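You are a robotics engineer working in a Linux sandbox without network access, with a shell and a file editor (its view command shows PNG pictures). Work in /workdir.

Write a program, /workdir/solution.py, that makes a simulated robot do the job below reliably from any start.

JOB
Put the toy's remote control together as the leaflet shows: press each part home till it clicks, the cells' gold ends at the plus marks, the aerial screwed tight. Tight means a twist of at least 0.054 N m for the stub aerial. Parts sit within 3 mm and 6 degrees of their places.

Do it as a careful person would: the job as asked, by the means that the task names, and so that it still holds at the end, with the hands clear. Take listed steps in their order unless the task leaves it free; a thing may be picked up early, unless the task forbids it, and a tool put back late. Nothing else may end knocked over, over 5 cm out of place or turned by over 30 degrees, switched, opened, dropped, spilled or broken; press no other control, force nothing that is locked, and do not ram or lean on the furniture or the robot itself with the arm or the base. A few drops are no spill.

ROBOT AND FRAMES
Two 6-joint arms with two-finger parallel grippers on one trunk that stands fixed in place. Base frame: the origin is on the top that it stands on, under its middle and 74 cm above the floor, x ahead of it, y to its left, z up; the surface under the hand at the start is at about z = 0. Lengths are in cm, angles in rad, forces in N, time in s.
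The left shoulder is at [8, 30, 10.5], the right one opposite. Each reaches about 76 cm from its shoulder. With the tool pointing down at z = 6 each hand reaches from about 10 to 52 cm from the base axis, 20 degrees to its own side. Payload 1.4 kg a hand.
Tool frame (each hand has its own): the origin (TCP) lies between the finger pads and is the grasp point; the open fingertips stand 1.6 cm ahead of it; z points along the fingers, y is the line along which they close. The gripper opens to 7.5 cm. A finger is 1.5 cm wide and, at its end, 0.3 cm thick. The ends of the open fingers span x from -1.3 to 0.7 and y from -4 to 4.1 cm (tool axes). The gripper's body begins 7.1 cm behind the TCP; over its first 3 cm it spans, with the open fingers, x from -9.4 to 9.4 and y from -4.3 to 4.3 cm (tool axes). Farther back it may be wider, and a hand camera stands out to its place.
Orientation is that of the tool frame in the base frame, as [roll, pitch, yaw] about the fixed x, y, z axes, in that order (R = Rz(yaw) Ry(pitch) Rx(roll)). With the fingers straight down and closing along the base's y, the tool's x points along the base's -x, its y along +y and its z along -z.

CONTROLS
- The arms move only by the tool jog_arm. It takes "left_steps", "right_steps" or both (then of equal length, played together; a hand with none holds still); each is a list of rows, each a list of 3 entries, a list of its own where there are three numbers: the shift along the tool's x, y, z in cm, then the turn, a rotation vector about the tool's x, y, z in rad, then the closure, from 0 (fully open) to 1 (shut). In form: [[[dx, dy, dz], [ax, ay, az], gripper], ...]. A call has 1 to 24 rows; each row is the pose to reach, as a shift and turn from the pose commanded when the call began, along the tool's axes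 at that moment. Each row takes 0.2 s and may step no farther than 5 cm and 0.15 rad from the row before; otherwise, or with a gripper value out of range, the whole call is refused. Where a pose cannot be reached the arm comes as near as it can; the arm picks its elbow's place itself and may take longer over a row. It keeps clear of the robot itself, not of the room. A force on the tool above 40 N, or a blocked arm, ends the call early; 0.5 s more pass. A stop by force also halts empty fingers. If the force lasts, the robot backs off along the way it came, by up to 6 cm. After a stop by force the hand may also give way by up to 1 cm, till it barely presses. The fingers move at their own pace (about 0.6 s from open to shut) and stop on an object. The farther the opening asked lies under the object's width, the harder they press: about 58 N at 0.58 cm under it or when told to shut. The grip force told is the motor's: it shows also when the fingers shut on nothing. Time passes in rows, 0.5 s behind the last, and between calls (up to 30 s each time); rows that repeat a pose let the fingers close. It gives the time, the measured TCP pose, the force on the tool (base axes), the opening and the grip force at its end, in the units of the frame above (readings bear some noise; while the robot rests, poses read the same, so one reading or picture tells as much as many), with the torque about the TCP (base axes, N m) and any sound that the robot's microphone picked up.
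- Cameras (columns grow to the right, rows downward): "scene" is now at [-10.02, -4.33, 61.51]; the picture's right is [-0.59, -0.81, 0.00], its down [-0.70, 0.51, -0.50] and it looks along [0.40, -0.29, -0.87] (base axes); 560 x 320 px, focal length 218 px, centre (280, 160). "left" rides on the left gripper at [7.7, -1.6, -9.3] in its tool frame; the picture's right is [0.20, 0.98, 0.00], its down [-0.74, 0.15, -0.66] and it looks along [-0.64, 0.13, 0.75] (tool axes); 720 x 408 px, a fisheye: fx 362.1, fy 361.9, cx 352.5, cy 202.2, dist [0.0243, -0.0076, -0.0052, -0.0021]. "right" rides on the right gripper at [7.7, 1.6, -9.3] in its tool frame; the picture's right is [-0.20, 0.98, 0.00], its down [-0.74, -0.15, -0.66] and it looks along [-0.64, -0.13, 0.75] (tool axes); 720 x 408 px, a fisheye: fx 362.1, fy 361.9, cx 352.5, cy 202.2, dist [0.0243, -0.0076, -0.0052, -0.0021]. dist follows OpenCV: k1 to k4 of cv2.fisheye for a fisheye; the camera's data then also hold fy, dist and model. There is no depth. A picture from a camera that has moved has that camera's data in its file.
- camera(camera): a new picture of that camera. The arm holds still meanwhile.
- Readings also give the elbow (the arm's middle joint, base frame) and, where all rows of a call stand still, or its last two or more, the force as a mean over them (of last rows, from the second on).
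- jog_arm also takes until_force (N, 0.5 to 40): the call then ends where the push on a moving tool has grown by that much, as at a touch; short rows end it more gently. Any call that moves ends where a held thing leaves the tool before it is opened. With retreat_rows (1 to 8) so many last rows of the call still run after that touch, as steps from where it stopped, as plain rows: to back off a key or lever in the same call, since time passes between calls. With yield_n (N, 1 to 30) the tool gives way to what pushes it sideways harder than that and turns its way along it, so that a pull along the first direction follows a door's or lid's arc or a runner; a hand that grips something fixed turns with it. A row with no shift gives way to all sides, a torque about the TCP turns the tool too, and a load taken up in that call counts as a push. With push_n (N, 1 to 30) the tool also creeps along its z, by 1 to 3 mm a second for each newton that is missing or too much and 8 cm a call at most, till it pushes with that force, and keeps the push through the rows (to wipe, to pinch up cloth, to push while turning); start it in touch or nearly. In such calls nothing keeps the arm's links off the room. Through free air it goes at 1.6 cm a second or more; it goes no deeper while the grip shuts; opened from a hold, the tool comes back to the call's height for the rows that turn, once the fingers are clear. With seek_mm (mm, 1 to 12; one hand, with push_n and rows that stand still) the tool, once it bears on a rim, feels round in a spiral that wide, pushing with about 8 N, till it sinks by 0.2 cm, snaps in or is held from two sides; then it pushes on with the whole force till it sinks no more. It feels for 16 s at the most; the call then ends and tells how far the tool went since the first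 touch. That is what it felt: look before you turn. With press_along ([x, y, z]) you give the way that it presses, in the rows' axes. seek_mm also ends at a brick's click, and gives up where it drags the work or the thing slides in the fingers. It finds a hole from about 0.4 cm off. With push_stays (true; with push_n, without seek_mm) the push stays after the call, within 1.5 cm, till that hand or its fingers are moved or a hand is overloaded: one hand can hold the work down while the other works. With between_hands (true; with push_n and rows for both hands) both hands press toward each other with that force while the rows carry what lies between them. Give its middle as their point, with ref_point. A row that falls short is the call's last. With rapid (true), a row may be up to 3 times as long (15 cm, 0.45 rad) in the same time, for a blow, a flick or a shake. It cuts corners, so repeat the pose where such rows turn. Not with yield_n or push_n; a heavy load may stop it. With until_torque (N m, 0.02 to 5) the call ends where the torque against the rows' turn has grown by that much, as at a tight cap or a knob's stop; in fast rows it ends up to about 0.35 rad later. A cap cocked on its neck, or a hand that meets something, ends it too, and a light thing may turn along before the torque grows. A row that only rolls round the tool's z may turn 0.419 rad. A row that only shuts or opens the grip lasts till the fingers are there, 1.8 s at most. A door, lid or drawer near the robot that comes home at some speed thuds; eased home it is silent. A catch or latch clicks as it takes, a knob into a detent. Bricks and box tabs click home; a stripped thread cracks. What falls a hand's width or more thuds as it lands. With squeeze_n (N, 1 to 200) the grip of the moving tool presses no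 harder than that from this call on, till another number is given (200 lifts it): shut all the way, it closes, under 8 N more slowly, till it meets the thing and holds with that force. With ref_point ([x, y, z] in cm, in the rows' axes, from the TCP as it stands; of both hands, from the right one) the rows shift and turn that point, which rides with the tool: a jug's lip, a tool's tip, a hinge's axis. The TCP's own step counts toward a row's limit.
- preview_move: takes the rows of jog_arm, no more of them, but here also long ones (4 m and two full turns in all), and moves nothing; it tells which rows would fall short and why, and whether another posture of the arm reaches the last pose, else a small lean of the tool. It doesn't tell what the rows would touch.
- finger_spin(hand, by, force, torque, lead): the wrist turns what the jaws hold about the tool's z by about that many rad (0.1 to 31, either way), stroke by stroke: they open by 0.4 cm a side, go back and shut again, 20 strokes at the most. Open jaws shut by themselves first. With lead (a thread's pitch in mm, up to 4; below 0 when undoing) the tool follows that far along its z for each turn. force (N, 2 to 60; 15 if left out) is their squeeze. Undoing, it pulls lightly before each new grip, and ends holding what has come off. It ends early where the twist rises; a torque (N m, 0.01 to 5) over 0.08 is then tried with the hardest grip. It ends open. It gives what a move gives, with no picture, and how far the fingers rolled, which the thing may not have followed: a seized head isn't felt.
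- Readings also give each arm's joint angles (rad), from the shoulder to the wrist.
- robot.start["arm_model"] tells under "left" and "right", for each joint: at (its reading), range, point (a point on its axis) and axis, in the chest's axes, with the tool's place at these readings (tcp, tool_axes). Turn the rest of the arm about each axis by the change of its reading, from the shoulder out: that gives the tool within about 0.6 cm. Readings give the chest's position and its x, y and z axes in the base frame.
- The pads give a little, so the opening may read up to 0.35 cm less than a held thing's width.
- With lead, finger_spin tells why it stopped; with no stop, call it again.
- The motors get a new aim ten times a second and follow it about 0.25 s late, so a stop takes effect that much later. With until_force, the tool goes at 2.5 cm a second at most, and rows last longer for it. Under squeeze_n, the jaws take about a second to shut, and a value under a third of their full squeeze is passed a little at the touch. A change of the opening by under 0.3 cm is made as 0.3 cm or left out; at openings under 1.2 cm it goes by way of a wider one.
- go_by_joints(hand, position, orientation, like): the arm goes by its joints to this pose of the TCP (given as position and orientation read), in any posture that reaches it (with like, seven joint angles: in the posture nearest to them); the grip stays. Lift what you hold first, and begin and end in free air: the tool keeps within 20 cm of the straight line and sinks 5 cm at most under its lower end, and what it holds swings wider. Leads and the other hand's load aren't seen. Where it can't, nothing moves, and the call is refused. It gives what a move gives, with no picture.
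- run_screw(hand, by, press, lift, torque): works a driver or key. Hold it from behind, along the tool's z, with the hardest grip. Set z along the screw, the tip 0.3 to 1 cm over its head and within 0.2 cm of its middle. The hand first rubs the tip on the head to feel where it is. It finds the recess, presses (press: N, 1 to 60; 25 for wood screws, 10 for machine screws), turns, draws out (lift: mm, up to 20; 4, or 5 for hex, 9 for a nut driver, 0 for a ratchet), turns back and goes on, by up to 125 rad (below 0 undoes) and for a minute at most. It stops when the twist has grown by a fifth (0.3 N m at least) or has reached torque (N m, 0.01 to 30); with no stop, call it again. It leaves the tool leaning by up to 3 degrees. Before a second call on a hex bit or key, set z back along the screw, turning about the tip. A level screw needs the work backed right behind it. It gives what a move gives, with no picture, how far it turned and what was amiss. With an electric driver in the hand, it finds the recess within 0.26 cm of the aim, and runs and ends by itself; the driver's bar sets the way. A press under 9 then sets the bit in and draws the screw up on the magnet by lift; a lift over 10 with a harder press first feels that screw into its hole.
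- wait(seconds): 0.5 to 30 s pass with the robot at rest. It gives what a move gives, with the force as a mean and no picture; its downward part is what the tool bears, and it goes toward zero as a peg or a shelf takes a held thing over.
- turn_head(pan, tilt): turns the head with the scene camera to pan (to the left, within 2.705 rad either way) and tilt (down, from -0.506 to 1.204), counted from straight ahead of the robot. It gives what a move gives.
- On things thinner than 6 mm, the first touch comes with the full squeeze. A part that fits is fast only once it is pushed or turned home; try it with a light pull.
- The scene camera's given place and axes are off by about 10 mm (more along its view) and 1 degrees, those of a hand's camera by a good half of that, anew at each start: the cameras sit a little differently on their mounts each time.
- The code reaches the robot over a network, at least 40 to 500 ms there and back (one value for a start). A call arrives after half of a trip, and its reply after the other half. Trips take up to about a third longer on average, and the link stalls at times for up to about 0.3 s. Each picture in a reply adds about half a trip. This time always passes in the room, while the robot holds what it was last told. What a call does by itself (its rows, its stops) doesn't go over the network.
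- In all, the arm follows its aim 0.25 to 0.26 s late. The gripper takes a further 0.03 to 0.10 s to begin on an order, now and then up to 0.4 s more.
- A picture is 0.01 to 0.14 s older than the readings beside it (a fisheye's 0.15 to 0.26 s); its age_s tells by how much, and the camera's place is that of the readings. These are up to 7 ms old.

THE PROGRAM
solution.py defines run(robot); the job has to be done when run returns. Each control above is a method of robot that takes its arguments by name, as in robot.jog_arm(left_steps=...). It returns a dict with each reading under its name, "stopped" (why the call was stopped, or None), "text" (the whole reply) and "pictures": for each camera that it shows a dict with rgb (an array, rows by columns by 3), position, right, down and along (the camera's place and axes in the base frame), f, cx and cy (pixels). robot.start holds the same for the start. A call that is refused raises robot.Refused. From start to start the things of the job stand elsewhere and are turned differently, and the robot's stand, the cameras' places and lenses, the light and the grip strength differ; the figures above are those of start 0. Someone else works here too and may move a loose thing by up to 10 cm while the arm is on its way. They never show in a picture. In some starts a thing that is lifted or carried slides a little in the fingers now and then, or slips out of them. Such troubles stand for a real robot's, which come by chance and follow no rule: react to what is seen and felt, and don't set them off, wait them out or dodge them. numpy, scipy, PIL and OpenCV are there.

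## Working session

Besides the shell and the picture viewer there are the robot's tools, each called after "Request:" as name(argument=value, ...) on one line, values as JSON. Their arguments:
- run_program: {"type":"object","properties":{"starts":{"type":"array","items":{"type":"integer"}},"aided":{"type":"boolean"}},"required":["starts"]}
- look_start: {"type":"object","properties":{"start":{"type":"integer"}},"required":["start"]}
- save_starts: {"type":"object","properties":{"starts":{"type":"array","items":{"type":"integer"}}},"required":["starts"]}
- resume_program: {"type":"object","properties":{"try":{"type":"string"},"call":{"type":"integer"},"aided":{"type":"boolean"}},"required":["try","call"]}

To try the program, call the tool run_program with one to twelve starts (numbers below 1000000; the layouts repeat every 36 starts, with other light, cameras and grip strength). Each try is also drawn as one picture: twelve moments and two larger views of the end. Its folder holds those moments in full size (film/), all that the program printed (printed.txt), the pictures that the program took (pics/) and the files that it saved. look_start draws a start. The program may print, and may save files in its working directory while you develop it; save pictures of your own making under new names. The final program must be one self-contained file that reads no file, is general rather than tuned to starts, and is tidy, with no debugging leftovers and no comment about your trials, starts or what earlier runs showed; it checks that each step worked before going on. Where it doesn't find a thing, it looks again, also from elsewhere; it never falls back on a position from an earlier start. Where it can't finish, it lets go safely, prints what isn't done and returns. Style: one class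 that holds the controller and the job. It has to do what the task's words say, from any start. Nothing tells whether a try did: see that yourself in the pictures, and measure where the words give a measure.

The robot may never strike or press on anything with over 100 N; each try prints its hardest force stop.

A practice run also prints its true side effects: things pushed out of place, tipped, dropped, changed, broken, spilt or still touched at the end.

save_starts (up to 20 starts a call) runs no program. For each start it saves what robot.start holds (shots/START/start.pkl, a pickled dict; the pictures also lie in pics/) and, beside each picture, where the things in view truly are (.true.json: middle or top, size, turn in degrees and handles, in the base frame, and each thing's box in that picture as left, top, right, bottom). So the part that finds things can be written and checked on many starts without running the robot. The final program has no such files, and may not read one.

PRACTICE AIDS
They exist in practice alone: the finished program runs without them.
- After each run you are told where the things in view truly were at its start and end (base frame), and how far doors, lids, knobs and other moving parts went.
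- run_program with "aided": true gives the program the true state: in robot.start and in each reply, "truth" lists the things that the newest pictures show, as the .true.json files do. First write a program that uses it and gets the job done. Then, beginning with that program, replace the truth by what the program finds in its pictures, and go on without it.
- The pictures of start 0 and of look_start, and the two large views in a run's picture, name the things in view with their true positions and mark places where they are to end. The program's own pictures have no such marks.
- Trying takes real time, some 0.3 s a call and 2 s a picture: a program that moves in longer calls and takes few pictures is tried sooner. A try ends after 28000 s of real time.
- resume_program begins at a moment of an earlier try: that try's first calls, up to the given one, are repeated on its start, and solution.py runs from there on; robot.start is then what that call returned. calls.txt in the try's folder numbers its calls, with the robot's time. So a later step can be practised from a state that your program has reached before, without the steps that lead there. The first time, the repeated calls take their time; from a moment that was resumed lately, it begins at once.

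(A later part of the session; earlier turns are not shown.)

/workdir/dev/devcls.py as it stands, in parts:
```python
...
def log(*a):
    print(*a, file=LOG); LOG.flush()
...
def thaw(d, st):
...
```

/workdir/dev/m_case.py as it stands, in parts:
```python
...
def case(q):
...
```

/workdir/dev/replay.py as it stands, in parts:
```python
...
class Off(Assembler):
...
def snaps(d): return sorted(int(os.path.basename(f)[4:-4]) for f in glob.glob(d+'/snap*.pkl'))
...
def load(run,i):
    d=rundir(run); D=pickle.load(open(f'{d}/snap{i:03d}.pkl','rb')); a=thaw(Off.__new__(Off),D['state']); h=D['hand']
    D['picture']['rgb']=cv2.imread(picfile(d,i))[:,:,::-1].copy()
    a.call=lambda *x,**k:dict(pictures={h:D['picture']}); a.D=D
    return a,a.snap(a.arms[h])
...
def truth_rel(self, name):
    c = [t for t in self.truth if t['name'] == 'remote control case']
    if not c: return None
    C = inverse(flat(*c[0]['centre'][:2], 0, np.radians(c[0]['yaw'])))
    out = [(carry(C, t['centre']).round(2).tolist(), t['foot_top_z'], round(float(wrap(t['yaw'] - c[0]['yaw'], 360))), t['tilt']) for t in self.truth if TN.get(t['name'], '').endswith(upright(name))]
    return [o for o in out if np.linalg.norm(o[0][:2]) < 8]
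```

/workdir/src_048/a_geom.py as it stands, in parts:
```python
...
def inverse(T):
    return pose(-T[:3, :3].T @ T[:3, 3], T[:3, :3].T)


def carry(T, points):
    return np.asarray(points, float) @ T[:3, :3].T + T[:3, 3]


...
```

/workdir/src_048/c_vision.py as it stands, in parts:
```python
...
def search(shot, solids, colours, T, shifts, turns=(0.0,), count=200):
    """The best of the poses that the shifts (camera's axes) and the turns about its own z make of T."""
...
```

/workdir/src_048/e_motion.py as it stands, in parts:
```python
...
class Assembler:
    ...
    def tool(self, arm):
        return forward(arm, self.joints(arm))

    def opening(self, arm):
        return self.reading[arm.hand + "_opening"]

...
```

View /workdir/pics/m.png

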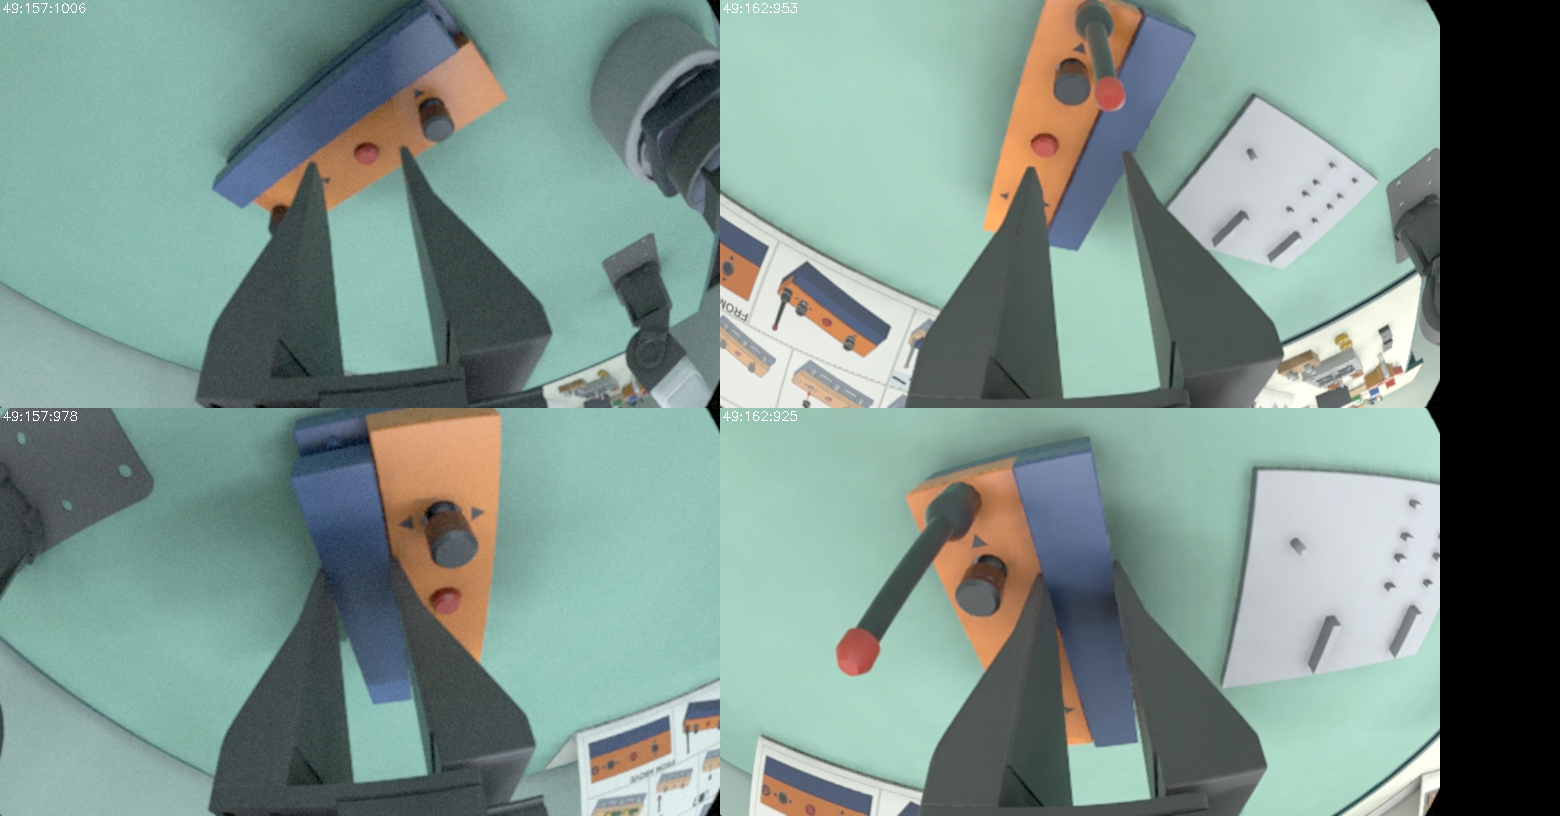

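```bash
cd /workdir; export OMP_NUM_THREADS=1; cat src/c_vision.py | sed -n 1,236p
```

```text
# ---------------------------------------------------------------- finding parts in pictures

def pixel_grid(lens, step=1):
    return np.dstack(np.meshgrid(np.arange(0, lens.size[0], step), np.arange(0, lens.size[1], step)))


def table_colour(picture):
    """The colour of the table top before the robot, which serves as the white balance."""
    lens = lens_of(picture)
    ground = on_plane(lens, camera_of(picture), pixel_grid(lens, 3))
    rgb = picture["rgb"][::3, ::3].astype(float) + 4
    near = (abs(ground[..., 0] - 25) < 18) & (abs(ground[..., 1]) < 38)
    rgb = rgb[near & (rgb[..., 1] > 1.15 * rgb[..., 0]) & (rgb[..., 1] > 45)]
    hues = np.log(rgb[:, [0, 2]] / rgb[:, 1:2])
    typical = np.median(hues, 0)
    for radius in (0.1, 0.06, 0.04):
        alike = np.linalg.norm(hues - typical, axis=1) < radius
        typical = np.median(hues[alike], 0) if alike.any() else typical
    return np.exp([typical[0], 0, typical[1]]) * np.percentile(rgb[:, 1], 60)


def develop(picture, white, camera):
    """A picture with each pixel's odds of showing each of the colours."""
    ratio = ((picture["rgb"] + 4.0) / white).astype(np.float32)
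    logs = np.log(cv2.GaussianBlur(ratio, (0, 0), 0.6))
    light, red, blue = logs.mean(2), logs[..., 0] - logs[..., 1], logs[..., 2] - logs[..., 1]
    odds = np.zeros((STEEL + 1,) + light.shape, np.float32)
    for tag, l, r, b, spread in TONES:
        misfit = ((light - l) / 0.3) ** 2 + ((red - r) ** 2 + (blue - b) ** 2) / spread ** 2
        odds[tag] = np.maximum(odds[tag], (1 + misfit / 6) ** -4)
    odds /= odds.sum(0) + 0.002
    odds[STEEL] = odds[PALE] + odds[DARK]
    return Rec(lens=lens_of(picture), camera=camera, odds=odds, image=np.sqrt(ratio), light=light,
               hidden=np.zeros(light.shape, bool))


def paint(shot, solids, T, grow=2):
    """The pixels that the solids cover; T places them in the camera's frame."""
    mask = np.zeros(shot.light.shape, np.uint8)
    for s in solids:
        points = carry(T, np.vstack([s.low, s.high, (s.low + s.high) / 2]))
        points = points[points[:, 2] > 0.5]
        if len(points) > 2:
            cv2.fillConvexPoly(mask, cv2.convexHull(project(shot.lens, points).round().astype(np.int32)), 1)
    return cv2.dilate(mask, np.ones((2 * grow + 1,) * 2, np.uint8)) > 0


def look_up(shot, pixels):
    """Rows and columns of the pixels, and whether anything can be seen there."""
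    columns, rows = np.moveaxis(np.clip(pixels.round(), 0, shot.lens.size - 1).astype(int), -1, 0)
    return rows, columns, in_frame(shot.lens, pixels, 0) & ~shot.hidden[rows, columns]


def probes_of(solids, T, count, others=()):
    """Points on what shows of a body and on a rim around it, with their tags (-1: rim) and weights."""
    corners = carry(T, corners_of(solids))
    ahead = unit(corners.mean(0))
    across = unit(np.cross(EY, ahead))
    axes = np.array([across, np.cross(ahead, across), ahead])
    seen = corners @ axes.T
    seen = np.clip(seen[:, :2] / np.maximum(seen[:, 2:], 1.0), -0.8, 0.8)
    step = np.sqrt(ConvexHull(seen).volume / count)
    grid = np.dstack(np.meshgrid(*[np.arange(a - 3 * step, b + 3 * step, step) for a, b in zip(seen.min(0), seen.max(0))]))
    rays = unit(np.dstack([grid, np.ones(grid.shape[:2])]).reshape(-1, 3) @ axes)
    depth, tags, _, bodies = cast([(solids, T)], rays)
    inside = (bodies == 0).reshape(grid.shape[:2])
    gap, nearest = distance_transform_edt(~inside, return_indices=True)
    depth = depth.reshape(inside.shape)[tuple(nearest)].ravel()
    keep = (gap.ravel() < 2.3) & (cast(others, rays)[0] > depth)
    keep |= not keep.any()
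    tags = np.where(bodies == 0, tags, -1)[keep]
    weights = 1 / np.sqrt(np.bincount(tags + 1)[tags + 1] + 3)
    return Rec(points=carry(inverse(T), rays[keep] * depth[keep, None]), tags=tags, weights=weights / weights.sum())


def likeness(shot, probes, colours, poses, doubt=0.3):
    """How well the picture's colours agree with a body at each of the poses, from -1 to 1."""
    points = probes.points @ poses[:, :3, :3].transpose(0, 2, 1) + poses[:, None, :3, 3]
    rows, columns, shown = look_up(shot, project(shot.lens, points))
    own = sum(shot.odds[colour, rows, columns] for colour in colours)
    agree = np.where(probes.tags < 0, 1 - own, shot.odds[probes.tags, rows, columns])
    weights = probes.weights * shown
    return ((2 * agree - 1) * weights).sum(1) / ((1 - doubt) * weights.sum(1) + doubt)


def search(shot, solids, colours, T, shifts, turns=(0.0,), count=200):
    """The best of the poses that the shifts (camera's axes) and the turns about its own z make of T."""
    found = []
    for turn in turns:
        turned = T @ flat(0, 0, 0, turn)
        poses = np.repeat(turned[None], len(shifts), 0)
        poses[:, :3, 3] += shifts
        scores = likeness(shot, probes_of(solids, turned, count), colours, poses)
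        found.append((scores.max(), poses[scores.argmax()]))
    return max(found, key=lambda entry: entry[0])


def lattice(axes, reach, steps):
    """Shifts along the axes (columns), in so many steps to each side up to each reach."""
    ticks = [np.arange(-n, n + 1) * r / max(n, 1) for r, n in zip(reach, steps)]
    return np.stack(np.meshgrid(*ticks), -1).reshape(-1, 3) @ axes.T


def visible_edges(shot, solids, T, others, spacing):
    """The body's edge points that show, with their pixels, normals and the tags on either side."""
    points, directions = edge_points(solids, inverse(T)[:3, 3], spacing)
    seen = carry(T, points)
    pixels = project(shot.lens, seen)
    normals = unit(project(shot.lens, seen + 0.01 * directions @ T[:3, :3].T) - pixels)[:, ::-1] * (1, -1)
    keep = in_frame(shot.lens, pixels, 3) & look_up(shot, pixels)[2]
    points, seen, pixels, normals = points[keep], seen[keep], pixels[keep], normals[keep]
    rays = [unit(seen)] + [rays_of(shot.lens, pixels + side * normals) for side in (-0.7, 0.7)]
    depth, tags, faces, bodies = [np.reshape(a, (3, len(points)) + a.shape[1:])
                                  for a in cast([(solids, T)] + list(others), np.vstack(rays))]
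    depth = np.minimum(depth, 1e3)
    grazed = abs((faces[0] * rays[0]).sum(1)) < 0.2
    keep = depth[0] > np.linalg.norm(seen, axis=1) - np.where(grazed, 0.2, 0.03)
    keep &= (tags[1] != tags[2]) | ((faces[1] * faces[2]).sum(1) < 0.9) | (abs(depth[1] - depth[2]) > 0.3)
    keep &= (bodies[1:] == 0).any(0)
    tags = tags[1:, keep]
    contrast = (tags[0] != tags[1]) & ~((tags.max(0) == STEEL) & np.isin(tags.min(0), (PALE, DARK)))
    return Rec(points=points[keep], pixels=pixels[keep], normals=normals[keep], tags=tags, contrast=contrast)


def match(shot, edges, span):
    """How far along its normal each edge lies in the picture, and how sure that is."""
    steps = np.arange(-span - 1.5, span + 1.51, 0.25)
    line = edges.pixels[:, None] + steps[:, None] * edges.normals[:, None]
    along = (edges.normals[:, ::-1] * (1, -1))[:, None]
    profile = sum(sample(shot.image, line + k * along) for k in (-1, 0, 1)) / 3
    slope = np.linalg.norm(profile[:, 4:] - profile[:, :-4], axis=2)
    slope = cv2.GaussianBlur(slope, (7, 1), 1.5, sigmaY=0.01)[:, 3:-3]
    steps, line = steps[6:-6], line[:, 6:-6]
    odds = []
    for side in (-1.6, 1.6):
        rows, columns, _ = look_up(shot, line + side * edges.normals[:, None])
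        odds.append([shot.odds[tags[:, None], rows, columns] for tags in edges.tags])
    gains = [np.where(edges.contrast[:, None], odds[k][k] - odds[1 - k][k], 0.4 * odds[k][k]) for k in (0, 1)]
    colour = np.clip(np.maximum(*gains) + 0.3 * np.minimum(*gains), 0, 1)
    middle = slope[:, 1:-1]
    peak = (middle > slope[:, :-2]) & (middle >= slope[:, 2:]) & (middle > 0.015)
    sure = np.minimum(middle / 0.06, 1) * (0.15 + 0.85 * colour) * peak
    best = (sure * np.sqrt(middle) * np.exp(-(steps / span) ** 2)).argmax(1)
    index = np.arange(len(best))
    before, at, after = slope[index, best], slope[index, best + 1], slope[index, best + 2]
    shift = steps[best] + 0.125 * (before - after) / np.minimum(before - 2 * at + after, -1e-9)
    return np.where(sure[index, best] > 0, shift, 0), sure[index, best]


def belief(T, sigmas, axes=None):
    """A pose with its information matrix; the sigmas are along the axes (columns), else along its own."""
    turn = np.kron(np.eye(2), np.eye(3) if axes is None else axes.T @ T[:3, :3])
    return Rec(pose=T, information=turn.T @ np.diag(1 / np.square(sigmas)) @ turn)


def edge_equations(lens, T, edges, targets):
    """The edges' distances from their targets and how these change as T is nudged."""
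    seen = carry(T, edges.points)
    pixels = project(lens, seen)
    slopes = np.stack([((project(lens, seen + 1e-3 * axis) - pixels) * edges.normals).sum(1) * 1e3
                       for axis in T[:3, :3].T], 1)
    return ((pixels - targets) * edges.normals).sum(1), np.c_[slopes, np.cross(edges.points, slopes)]


def fit(views, T, prior, spans=(6, 4, 2.5, 1.5)):
    """Fits a body's pose in the camera's frame to its edges; each view is a shot, the solids and what else is there."""
    for span in spans:
        matches = []
        for shot, solids, others in views:
            edges = visible_edges(shot, solids, T, others, np.linalg.norm(T[:3, 3]) * 2.5 / shot.lens.focal[0])
            if len(edges.points) >= 8:
                shift, sure = match(shot, edges, span)
                matches.append((shot.lens, edges, edges.pixels + shift[:, None] * edges.normals, sure))
        if not matches:
            return Rec(pose=T, information=np.zeros((6, 6)), quality=0.0, count=0)
        sure = np.concatenate([m[3] for m in matches])
        for _ in range(4):
            misses, slopes = map(np.concatenate, zip(*[edge_equations(m[0], T, m[1], m[2]) for m in matches]))
            weights = sure / (1 + (misses / (span / 3)) ** 2)
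            weights *= min(1.0, 60 / (weights.sum() + 1e-9)) / 0.4 ** 2
            information = slopes.T @ (slopes * weights[:, None])
            pull = slopes.T @ (weights * misses) + prior.information @ offset(prior.pose, T)
            T = nudge(T, -np.linalg.solve(information + prior.information, pull))
    contrast = np.concatenate([m[1].contrast for m in matches])
    found = (abs(misses) < 1.0) & (sure > 0.25)
    return Rec(pose=T, information=information, quality=found[contrast].sum() / (contrast.sum() + 5), count=found.sum())


def blobs(shot, colours, least):
    """The pixels of each patch of these colours."""
    mask = ((sum(shot.odds[colour] for colour in colours) > 0.5) & ~shot.hidden).astype(np.uint8)
    joined = cv2.morphologyEx(mask, cv2.MORPH_CLOSE, np.ones((3, 3), np.uint8))
    count, labels, stats, _ = cv2.connectedComponentsWithStats(joined)
    return [np.argwhere(labels == k)[:, ::-1] for k in range(1, count) if stats[k, cv2.CC_STAT_AREA] >= least]


# ---------------------------------------------------------------- the room

GROUND = np.dstack(np.meshgrid(np.arange(-40, 125), np.arange(-115, 100), [0], indexing="ij")).astype(float)


def box_solid(T, low, high):
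    return moved(T, [block(*np.add(low, high)[:2] / 2, *np.subtract(high, low)[:2], low[2], high[2], DARK)])[0]


def ground_view(shot):
    """For each cell of the ground: 1 where the picture shows bare table, -1 where something else, 0 where nothing."""
    points = carry(inverse(shot.camera), GROUND)
    rows, columns, shown = look_up(shot, project(shot.lens, points))
    return (2 * shot.odds[TABLE, rows, columns] - 1) * (shown & (points[..., 2] > 1))


def table_frame(bare):
    """The middle of the table top, with x pointing away from the robot, and its half sizes."""
    mask = cv2.morphologyEx((bare > 0.2).astype(np.uint8), cv2.MORPH_OPEN, np.ones((4, 4), np.uint8))
    _, labels, stats, _ = cv2.connectedComponentsWithStats(mask)
    areas = stats[:, cv2.CC_STAT_AREA]
    cells = GROUND[(mask > 0) & (areas[labels] > 60)][:, :2]
    middle, size, angle = cv2.minAreaRect(cells.astype(np.float32))
    yaw = wrap(np.radians(angle) + PI / 2 * (size[0] > size[1]), PI)
    return flat(*middle, 0, yaw), np.sort(size) / 2 + 0.5


def leaflet_frame(bare, ahead):
    """The middle of the leaflet's foot, with x pointing to its back: a straight edge 42 cm long with bare table around it."""
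    offsets = np.dstack(np.meshgrid(np.arange(-28, 29), np.arange(-28, 29), [0], indexing="ij"))
    found = []
    for yaw in ahead + np.arange(-0.8, 0.8, 0.02):
        x, y, _ = np.moveaxis(offsets @ rotation(yaw * EZ), -1, 0)
        inside = np.clip(np.minimum(x, 21 - abs(y)), -1, 1)
        pattern = -inside * (abs(x) < 4) * (abs(y) < 25) - 0.2 * (x >= 4) * (x < 12) * (abs(y) < 18)
        scores = cv2.filter2D(bare, -1, pattern, borderType=cv2.BORDER_CONSTANT)
        found.append((scores.max(), flat(*GROUND.reshape(-1, 3)[scores.argmax()], yaw)))
    return max(found, key=lambda entry: entry[0])[1]
```

```bash
cd /workdir; export OMP_NUM_THREADS=1; for s in 157 162 161; do echo == $s; awk '/STEP 16/{f=1} f' runs/049_start$s/log.txt | grep -v "bias" | cut -c1-170 | head -48 | tail -38; done
```

```text
== 157
 loc 961 r case q0.74 s0.51 n547 [16.0, -11.41, 0.14, 0.83, 0.55, -4.3] e0.5 0.5s
 held 961 battery cover () q0.92 s0.79 n183 d [0.05, -0.03, -0.07] [0.3, -0.3, 0.2] open 2.26
 held 961 battery cover (True,) q0.91 s0.83 n212 d [0.15, 0.0, -0.23] [0.6, 0.3, 0.3] open 2.26
   miss c961 [-0.15, 0.32, 0.05] [0.3, 1.1, -0.8]
 loc 963 r case q0.82 s0.65 n509 [16.11, -11.45, 0.04, 1.26, 0.43, -4.47] e0.4 0.2s
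 held 963 battery cover () q0.96 s0.80 n171 d [-0.01, -0.02, 0.05] [0.1, -0.4, -0.2] open 2.26
 held 963 battery cover (True,) q0.66 s0.75 n161 d [0.93, 0.1, -0.54] [-0.1, -0.9, -0.3] open 2.26
   miss c963 [0.09, 0.04, 0.12] [0.4, 0.6, 0.5]
 loc 965 r case q0.76 s0.62 n415 [15.99, -11.44, 0.01, 0.73, 0.86, -4.02] e0.5 0.2s
 held 965 battery cover () q0.93 s0.81 n199 d [-0.03, 0.02, -0.05] [-0.2, -0.6, 0.1] open 2.26
 held 965 battery cover (True,) q0.70 s0.77 n171 d [1.1, 0.0, -0.23] [0.4, 0.6, 0.1] open 2.26
   miss c965 [-0.2, -0.27, 0.28] [-0.7, 1.0, -0.1]
 loc 967 r case q0.77 s0.66 n483 [16.03, -11.47, 0.01, 0.76, 0.21, -4.1] e0.5 0.2s
 held 967 battery cover () q0.85 s0.80 n216 d [-0.0, 0.01, -0.01] [-0.5, 0.1, 0.1] open 2.26
 held 967 battery cover (True,) q0.76 s0.83 n223 d [0.61, 0.05, -0.33] [-0.0, -0.7, -0.3] open 2.26
   miss c967 [0.19, 0.05, -0.3] [-0.3, -1.0, 0.1]
 loc 969 r case q0.79 s0.64 n433 [15.99, -11.47, 0.02, 0.74, 0.75, -3.64] e0.5 0.3s
 held 969 battery cover () q0.84 s0.80 n181 d [-0.05, -0.01, 0.01] [0.6, -0.9, -0.2] open 2.26
 held 969 battery cover (True,) q0.72 s0.78 n210 d [0.97, -0.01, -0.2] [0.5, -0.1, -0.1] open 2.26
   miss c969 [-0.13, -0.12, 0.26] [0.4, 1.1, -0.2]
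   touch c971 0.08 -2.08 1.7 -0.13 0.55 179.86 F 0.7 -0.5 6.0 o 2.26
 loc 972 r case q0.78 s0.62 n510 [16.04, -11.51, 0.01, 0.73, 0.54, -3.73] e0.5 0.2s
 held 972 battery cover () q0.71 s0.76 n212 d [0.01, 0.03, -0.01] [-0.6, -0.0, 0.3] open 2.26
 held 972 battery cover (True,) q0.80 s0.82 n225 d [0.7, 0.08, -0.46] [-0.2, -0.3, -0.2] open 2.26
   miss c972 [-0.03, 0.11, 0.52] [-0.8, 0.4, -0.1]
   TAP c972 0.03 -2.03 1.72 -0.76 0.36 179.88 F 0.7 -0.5 6.0 o 2.26
      truth [([-0.19, -2.01, 2.4], [1.7, 3.1], 0, 1)]
   touch c974 0.02 -2.01 1.71 0.34 -0.07 179.9 F 0.0 -0.5 3.4 o 2.26
 loc 975 r case q0.78 s0.63 n469 [15.98, -11.52, 0.03, 0.53, 0.4, -3.64] e0.5 0.2s
 held 975 battery cover () q0.64 s0.76 n199 d [-0.01, 0.0, -0.0] [0.1, 0.0, 0.0] open 2.26
 held 975 battery cover (True,) q0.79 s0.82 n223 d [0.75, 0.06, -0.48] [0.4, -0.4, -0.5] open 2.26
   miss c975 [0.75, 0.04, 0.84] [0.7, 0.2, 0.4]
   TAP c975 -0.75 -1.96 2.04 0.69 0.19 -179.59 F 0.0 -0.5 3.4 o 2.26
      truth [([-0.1, -2.01, 2.4], [1.7, 3.2], 0, 1)]
   touch c977 0.01 -1.95 2.06 -0.04 0.06 179.99 F -0.5 -0.9 5.3 o 2.26
 loc 978 r case q0.79 s0.63 n456 [16.0, -11.53, 0.02, 0.63, 0.67, -3.5] e0.5 0.2s
 held 978 battery cover () q0.79 s0.80 n203 d [-0.08, -0.01, 0.02] [0.1, -0.6, -0.2] open 2.26
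 held 978 battery cover (True,) q0.71 s0.81 n213 d [0.53, 0.01, -0.15] [0.1, -2.5, -0.5] open 2.26
== 162
 loc 905 r case q0.80 s0.62 n597 [24.51, -2.97, 0.22, -0.4, -0.25, -154.97] e0.4 0.3s
 held 905 battery cover () q0.92 s0.85 n263 d [-0.03, -0.02, -0.01] [0.1, -0.1, 0.2] open 2.27
 held 905 battery cover (True,) q0.86 s0.84 n261 d [-0.03, -0.02, -0.02] [0.2, -0.1, 0.2] open 2.27
   miss c905 [-0.3, -0.01, 0.66] [-0.2, 1.3, -0.9]
 loc 909 r case q0.72 s0.65 n494 [24.67, -3.02, 0.2, -0.21, -0.28, -155.06] e0.2 0.5s
 held 909 battery cover () q0.92 s0.82 n253 d [0.01, 0.0, -0.01] [0.0, 0.1, -0.0] open 2.27
 held 909 battery cover (True,) q0.83 s0.83 n210 d [0.5, 0.04, -0.15] [0.1, -1.1, -0.3] open 2.27
   miss c909 [0.14, -0.08, -0.21] [-0.2, -0.2, 0.2]
 loc 911 r case q0.72 s0.67 n520 [24.64, -2.98, 0.16, -0.21, -0.24, -155.16] e0.3 0.5s
 held 911 battery cover () q0.88 s0.80 n243 d [0.01, 0.0, -0.01] [-0.1, 0.0, 0.0] open 2.27
 held 911 battery cover (True,) q0.80 s0.81 n234 d [0.75, 0.05, -0.22] [-0.0, -1.7, -0.4] open 2.27
   miss c911 [-0.21, -0.16, 0.56] [-0.7, 0.6, 0.3]
 loc 913 r case q0.72 s0.68 n531 [24.55, -2.93, 0.14, -0.22, -0.18, -154.96] e0.3 0.4s
 held 913 battery cover () q0.96 s0.78 n245 d [0.01, 0.01, -0.03] [-0.1, -0.0, 0.0] open 2.27
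 held 913 battery cover (True,) q0.90 s0.82 n227 d [0.61, 0.06, -0.35] [1.4, -0.3, -0.1] open 2.27
   miss c913 [-0.01, 0.12, 0.4] [-0.3, 0.1, -0.4]
 loc 915 r case q0.71 s0.66 n552 [24.49, -2.89, 0.11, -0.23, -0.15, -154.85] e0.4 0.5s
 held 915 battery cover () q0.92 s0.80 n253 d [0.0, 0.0, -0.01] [-0.1, 0.0, 0.0] open 2.27
 held 915 battery cover (True,) q0.88 s0.81 n272 d [0.74, 0.05, -0.23] [0.3, -1.6, -0.4] open 2.27
   miss c915 [-0.24, 0.03, 0.43] [-0.1, 0.1, -0.4]
   touch c917 -0.05 -1.95 1.89 -0.32 0.36 -0.17 F 0.8 0.0 3.7 o 2.27
 loc 918 r case q0.68 s0.68 n507 [24.44, -2.87, 0.1, -0.11, -0.17, -154.81] e0.5 0.5s
 held 918 battery cover () q0.82 s0.82 n225 d [-0.06, 0.01, -0.02] [-0.1, -1.4, -0.1] open 2.27
 held 918 battery cover (True,) q0.84 s0.81 n220 d [0.48, 0.03, -0.23] [1.0, -2.2, -0.4] open 2.27
   miss c918 [-0.15, 0.01, 0.71] [-0.5, 1.8, -0.1]
   TAP c918 -0.15 -1.91 1.91 -0.51 1.82 -0.09 F 0.8 0.0 3.7 o 2.27
      truth [([-0.13, -1.93, 2.6], [1.7, 3.4], 0, 2)]
   touch c920 0.1 -1.87 1.81 0.57 -0.43 0.23 F -0.3 0.3 4.7 o 2.27
 loc 921 r case q0.70 s0.68 n508 [24.52, -2.93, 0.12, -0.22, -0.13, -154.92] e0.4 0.5s
 held 921 battery cover () q0.90 s0.81 n215 d [-0.06, -0.03, 0.06] [-0.1, -1.0, -0.2] open 2.27
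 held 921 battery cover (True,) q0.81 s0.84 n188 d [0.26, 0.02, -0.19] [0.9, -0.3, -0.1] open 2.27
   miss c921 [0.09, -0.01, 0.51] [0.6, 0.6, 0.5]
   TAP c921 0.09 -1.93 1.71 0.61 0.56 0.53 F -0.3 0.3 4.7 o 2.27
      truth [([0.19, -1.96, 2.5], [1.8, 3.1], 0, 1)]
   touch c924 0.01 -1.92 1.68 0.22 0.21 0.28 F 0.0 0.8 3.9 o 2.27
 loc 925 r case q0.69 s0.67 n525 [24.57, -2.96, 0.08, -0.28, -0.26, -155.13] e0.3 0.4s
 held 925 battery cover () q0.93 s0.81 n241 d [-0.02, -0.03, 0.02] [0.7, -0.5, 0.1] open 2.27
 held 925 battery cover (True,) q0.75 s0.84 n177 d [0.31, 0.01, -0.18] [1.0, -0.3, 0.1] open 2.27
== 161
   hold c1069 [-0.03, -0.0, 0.05] [-0.1, 0.1, -0.1]
 loc 1072 r case None 1.8s
   TROUBLE c1072 the case is not where it was
      at compare:1733 < compare:2414 < approach:1776 < bring:2177 < fit_part:2249
   sticks False [([-0.15, -2.12, 5.4], [2.1, 8.7], 0, 21)]
   touch c1078 -5.7 -9.32 0.18 -0.2 0.4 10.65 F 0.1 1.7 1.5 o 2.25
 loc 1085 l case q0.73 s0.56 n1174 [23.59, 4.4, 0.1, -0.31, -0.2, 138.29] e0.4 0.6s
 loc 1087 l case q0.77 s0.59 n907 [23.72, 4.68, -0.05, -0.39, -0.64, 138.33] e0.2 0.3s
 loc 1087 l battery cover q0.97 s0.93 n189 [33.86, 8.23, 0.02, 0.15, -0.22, 149.47] e0.2 1.0s
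   plan c1087 ('battery cover', 'left', (0.459015841775182), (1.2643963058407568e-10), None)
 loc 1090 l battery cover q0.98 s0.92 n409 [33.87, 8.23, -0.02, -1.21, -0.65, 149.66] e0.2 0.1s
 loc 1095 l battery cover q0.93 s0.92 n412 [33.88, 8.2, -0.16, -1.56, 0.35, 149.23] e0.2 0.2s
   touch c1099 -2.3 -8.75 -0.03 179.02 1.11 10.72 F 0.9 0.1 4.8 o 3.96
   floor c1099 0.054949998053021476
 loc 1095 l battery cover q0.94 s0.92 n413 [33.86, 8.21, -0.11, -2.04, 0.09, 149.31] e0.3 0.0s
   grip c1104 2.27 52.2 [-0.5, -0.3, 0.5]
   hold c1104 [-0.07, 0.02, 0.01] [0.0, -0.0, 0.1]
 loc 1107 l case q0.73 s0.51 n768 [23.5, 4.44, 0.12, -0.11, -0.22, 138.38] e0.4 0.6s
 held 1107 battery cover () q0.88 s0.89 n223 d [-0.0, 0.0, 0.04] [-0.9, -0.4, 0.9] open 2.27
 held 1107 battery cover (True,) q0.86 s0.90 n208 d [-0.04, 0.02, 0.12] [-0.8, -0.7, 1.0] open 2.27
   miss c1107 [-0.31, -0.43, -0.12] [-1.3, 0.1, -0.9]
 loc 1110 l case q0.73 s0.64 n536 [23.53, 4.47, 0.06, -0.21, -0.39, 138.57] e0.4 0.3s
 held 1110 battery cover () q0.90 s0.85 n216 d [-0.01, 0.01, 0.01] [-0.1, -0.0, 0.0] open 2.27
 held 1110 battery cover (True,) q0.77 s0.87 n215 d [0.8, -0.01, -0.22] [-2.5, -1.8, 0.4] open 2.27
   miss c1110 [0.08, 0.21, 0.18] [-0.1, 0.6, -0.3]
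 loc 1112 l case q0.70 s0.64 n541 [23.6, 4.57, 0.06, -0.28, -0.3, 138.81] e0.3 0.5s
 held 1112 battery cover () q0.91 s0.85 n211 d [0.02, -0.0, -0.03] [-0.3, 0.2, -0.1] open 2.27
 held 1112 battery cover (True,) q0.80 s0.87 n216 d [0.7, -0.02, -0.11] [0.0, -2.3, 0.6] open 2.27
   miss c1112 [-0.07, 0.15, 0.35] [-0.2, -0.1, 0.2]
 loc 1114 l case q0.66 s0.65 n540 [23.57, 4.59, 0.09, -0.2, -0.22, 138.86] e0.3 0.5s
 held 1114 battery cover () q0.93 s0.83 n216 d [-0.01, -0.01, 0.02] [1.1, -0.2, 0.1] open 2.27
 held 1114 battery cover (True,) q0.77 s0.87 n209 d [0.59, -0.01, -0.15] [-2.0, -1.4, 0.3] open 2.27
   miss c1114 [-0.05, -0.11, -0.21] [1.1, 0.1, 0.2]
 loc 1116 l case q0.70 s0.64 n553 [23.45, 4.48, 0.07, -0.19, -0.26, 138.68] e0.5 0.5s
 held 1116 battery cover () q0.93 s0.84 n214 d [-0.0, 0.0, 0.0] [-0.2, 0.0, -0.0] open 2.27
 held 1116 battery cover (True,) q0.81 s0.87 n213 d [0.49, -0.0, -0.05] [-0.4, -1.7, 0.4] open 2.27
   miss c1116 [0.1, -0.12, 0.07] [0.0, 0.1, 0.2]
   touch c1118 -0.01 -1.94 1.68 -0.1 -0.08 -0.05 F 0.5 0.7 4.4 o 2.27
```

```bash
cd /workdir; export OMP_NUM_THREADS=1; cat > /tmp/t20.py <<'EOF'
exec(open('/workdir/dev/replay.py').read())
import re
out=[]
for d in sorted(glob.glob('/workdir/runs/04[579]_start*')+glob.glob('/workdir/runs/048_start*')):
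    L=open(d+'/log.txt').read()
    m=re.search(r'STEP 16 battery cover CHECKPOINT (\d+)',L)
    if not m: continue
    run=f"{int(d.split('/')[-1][:3])}:{d.split('start')[-1]}"
    for i in snaps(d):
        if i<int(m.group(1)): continue
        D=pickle.load(open(f'{d}/snap{i:03d}.pkl','rb')); st=D['state']
        bc=st['things'][3]
        if bc.holder is not None or bc.fast: continue
        a=thaw(Off.__new__(Off),st); tr=truth_rel(a,'battery cover')
        if not tr or abs(tr[0][0][1]+1.92)>0.6 or abs(tr[0][0][0])>1.2: continue
        arm=a.arms[D['hand']]; cam=carry(inverse(a.case.pose),(a.tool(arm)@arm.mount)[:3,3])
        out.append((run,i,tr[0],cam.round(0),round(a.opening(arm),1)))
pickle.dump(out,open('/tmp/bc.pkl','wb'))
print(len(out))
for o in out:
    if o[3][2]>19: print(o)
EOF
python /tmp/t20.py | cut -c1-150
```

```text
190
('47:136', 979, ([0.08, -1.93, 2.0], [1.3, 2.6], 1, 0), array([ 7., -0., 20.]), 0.0)
('47:139', 1031, ([-0.06, -1.93, 2.1], [1.3, 2.9], -180, 2), array([ 7., -1., 21.]), 0.0)
('48:149', 1103, ([0.1, -1.91, 2.0], [1.3, 2.6], 0, 0), array([ 6., -1., 21.]), 0.0)
('48:153', 881, ([0.0, -1.92, 2.0], [1.3, 2.6], 0, 0), array([ 8., -4., 20.]), 2.6)
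('49:157', 1031, ([0.6, -1.97, 2.5], [1.8, 3.2], 0, 0), array([-9., -5., 20.]), 4.0)
('49:157', 1049, ([0.61, -1.95, 2.5], [1.8, 3.2], 0, 0), array([-10.,  -5.,  20.]), 4.0)
('49:157', 1064, ([0.82, -2.44, 2.4], [1.2, 3.6], 3, 34), array([  3., -15.,  24.]), 3.0)
('49:157', 1067, ([0.82, -2.44, 2.4], [1.2, 3.6], 3, 34), array([-7., 13., 22.]), 2.5)
('49:157', 1091, ([0.91, -1.92, 2.2], [1.2, 3.2], -1, 3), array([10., -2., 20.]), 3.1)
('49:157', 1112, ([0.96, -2.1, 2.2], [1.2, 3.2], -2, 3), array([-9., -4., 22.]), 3.1)
```

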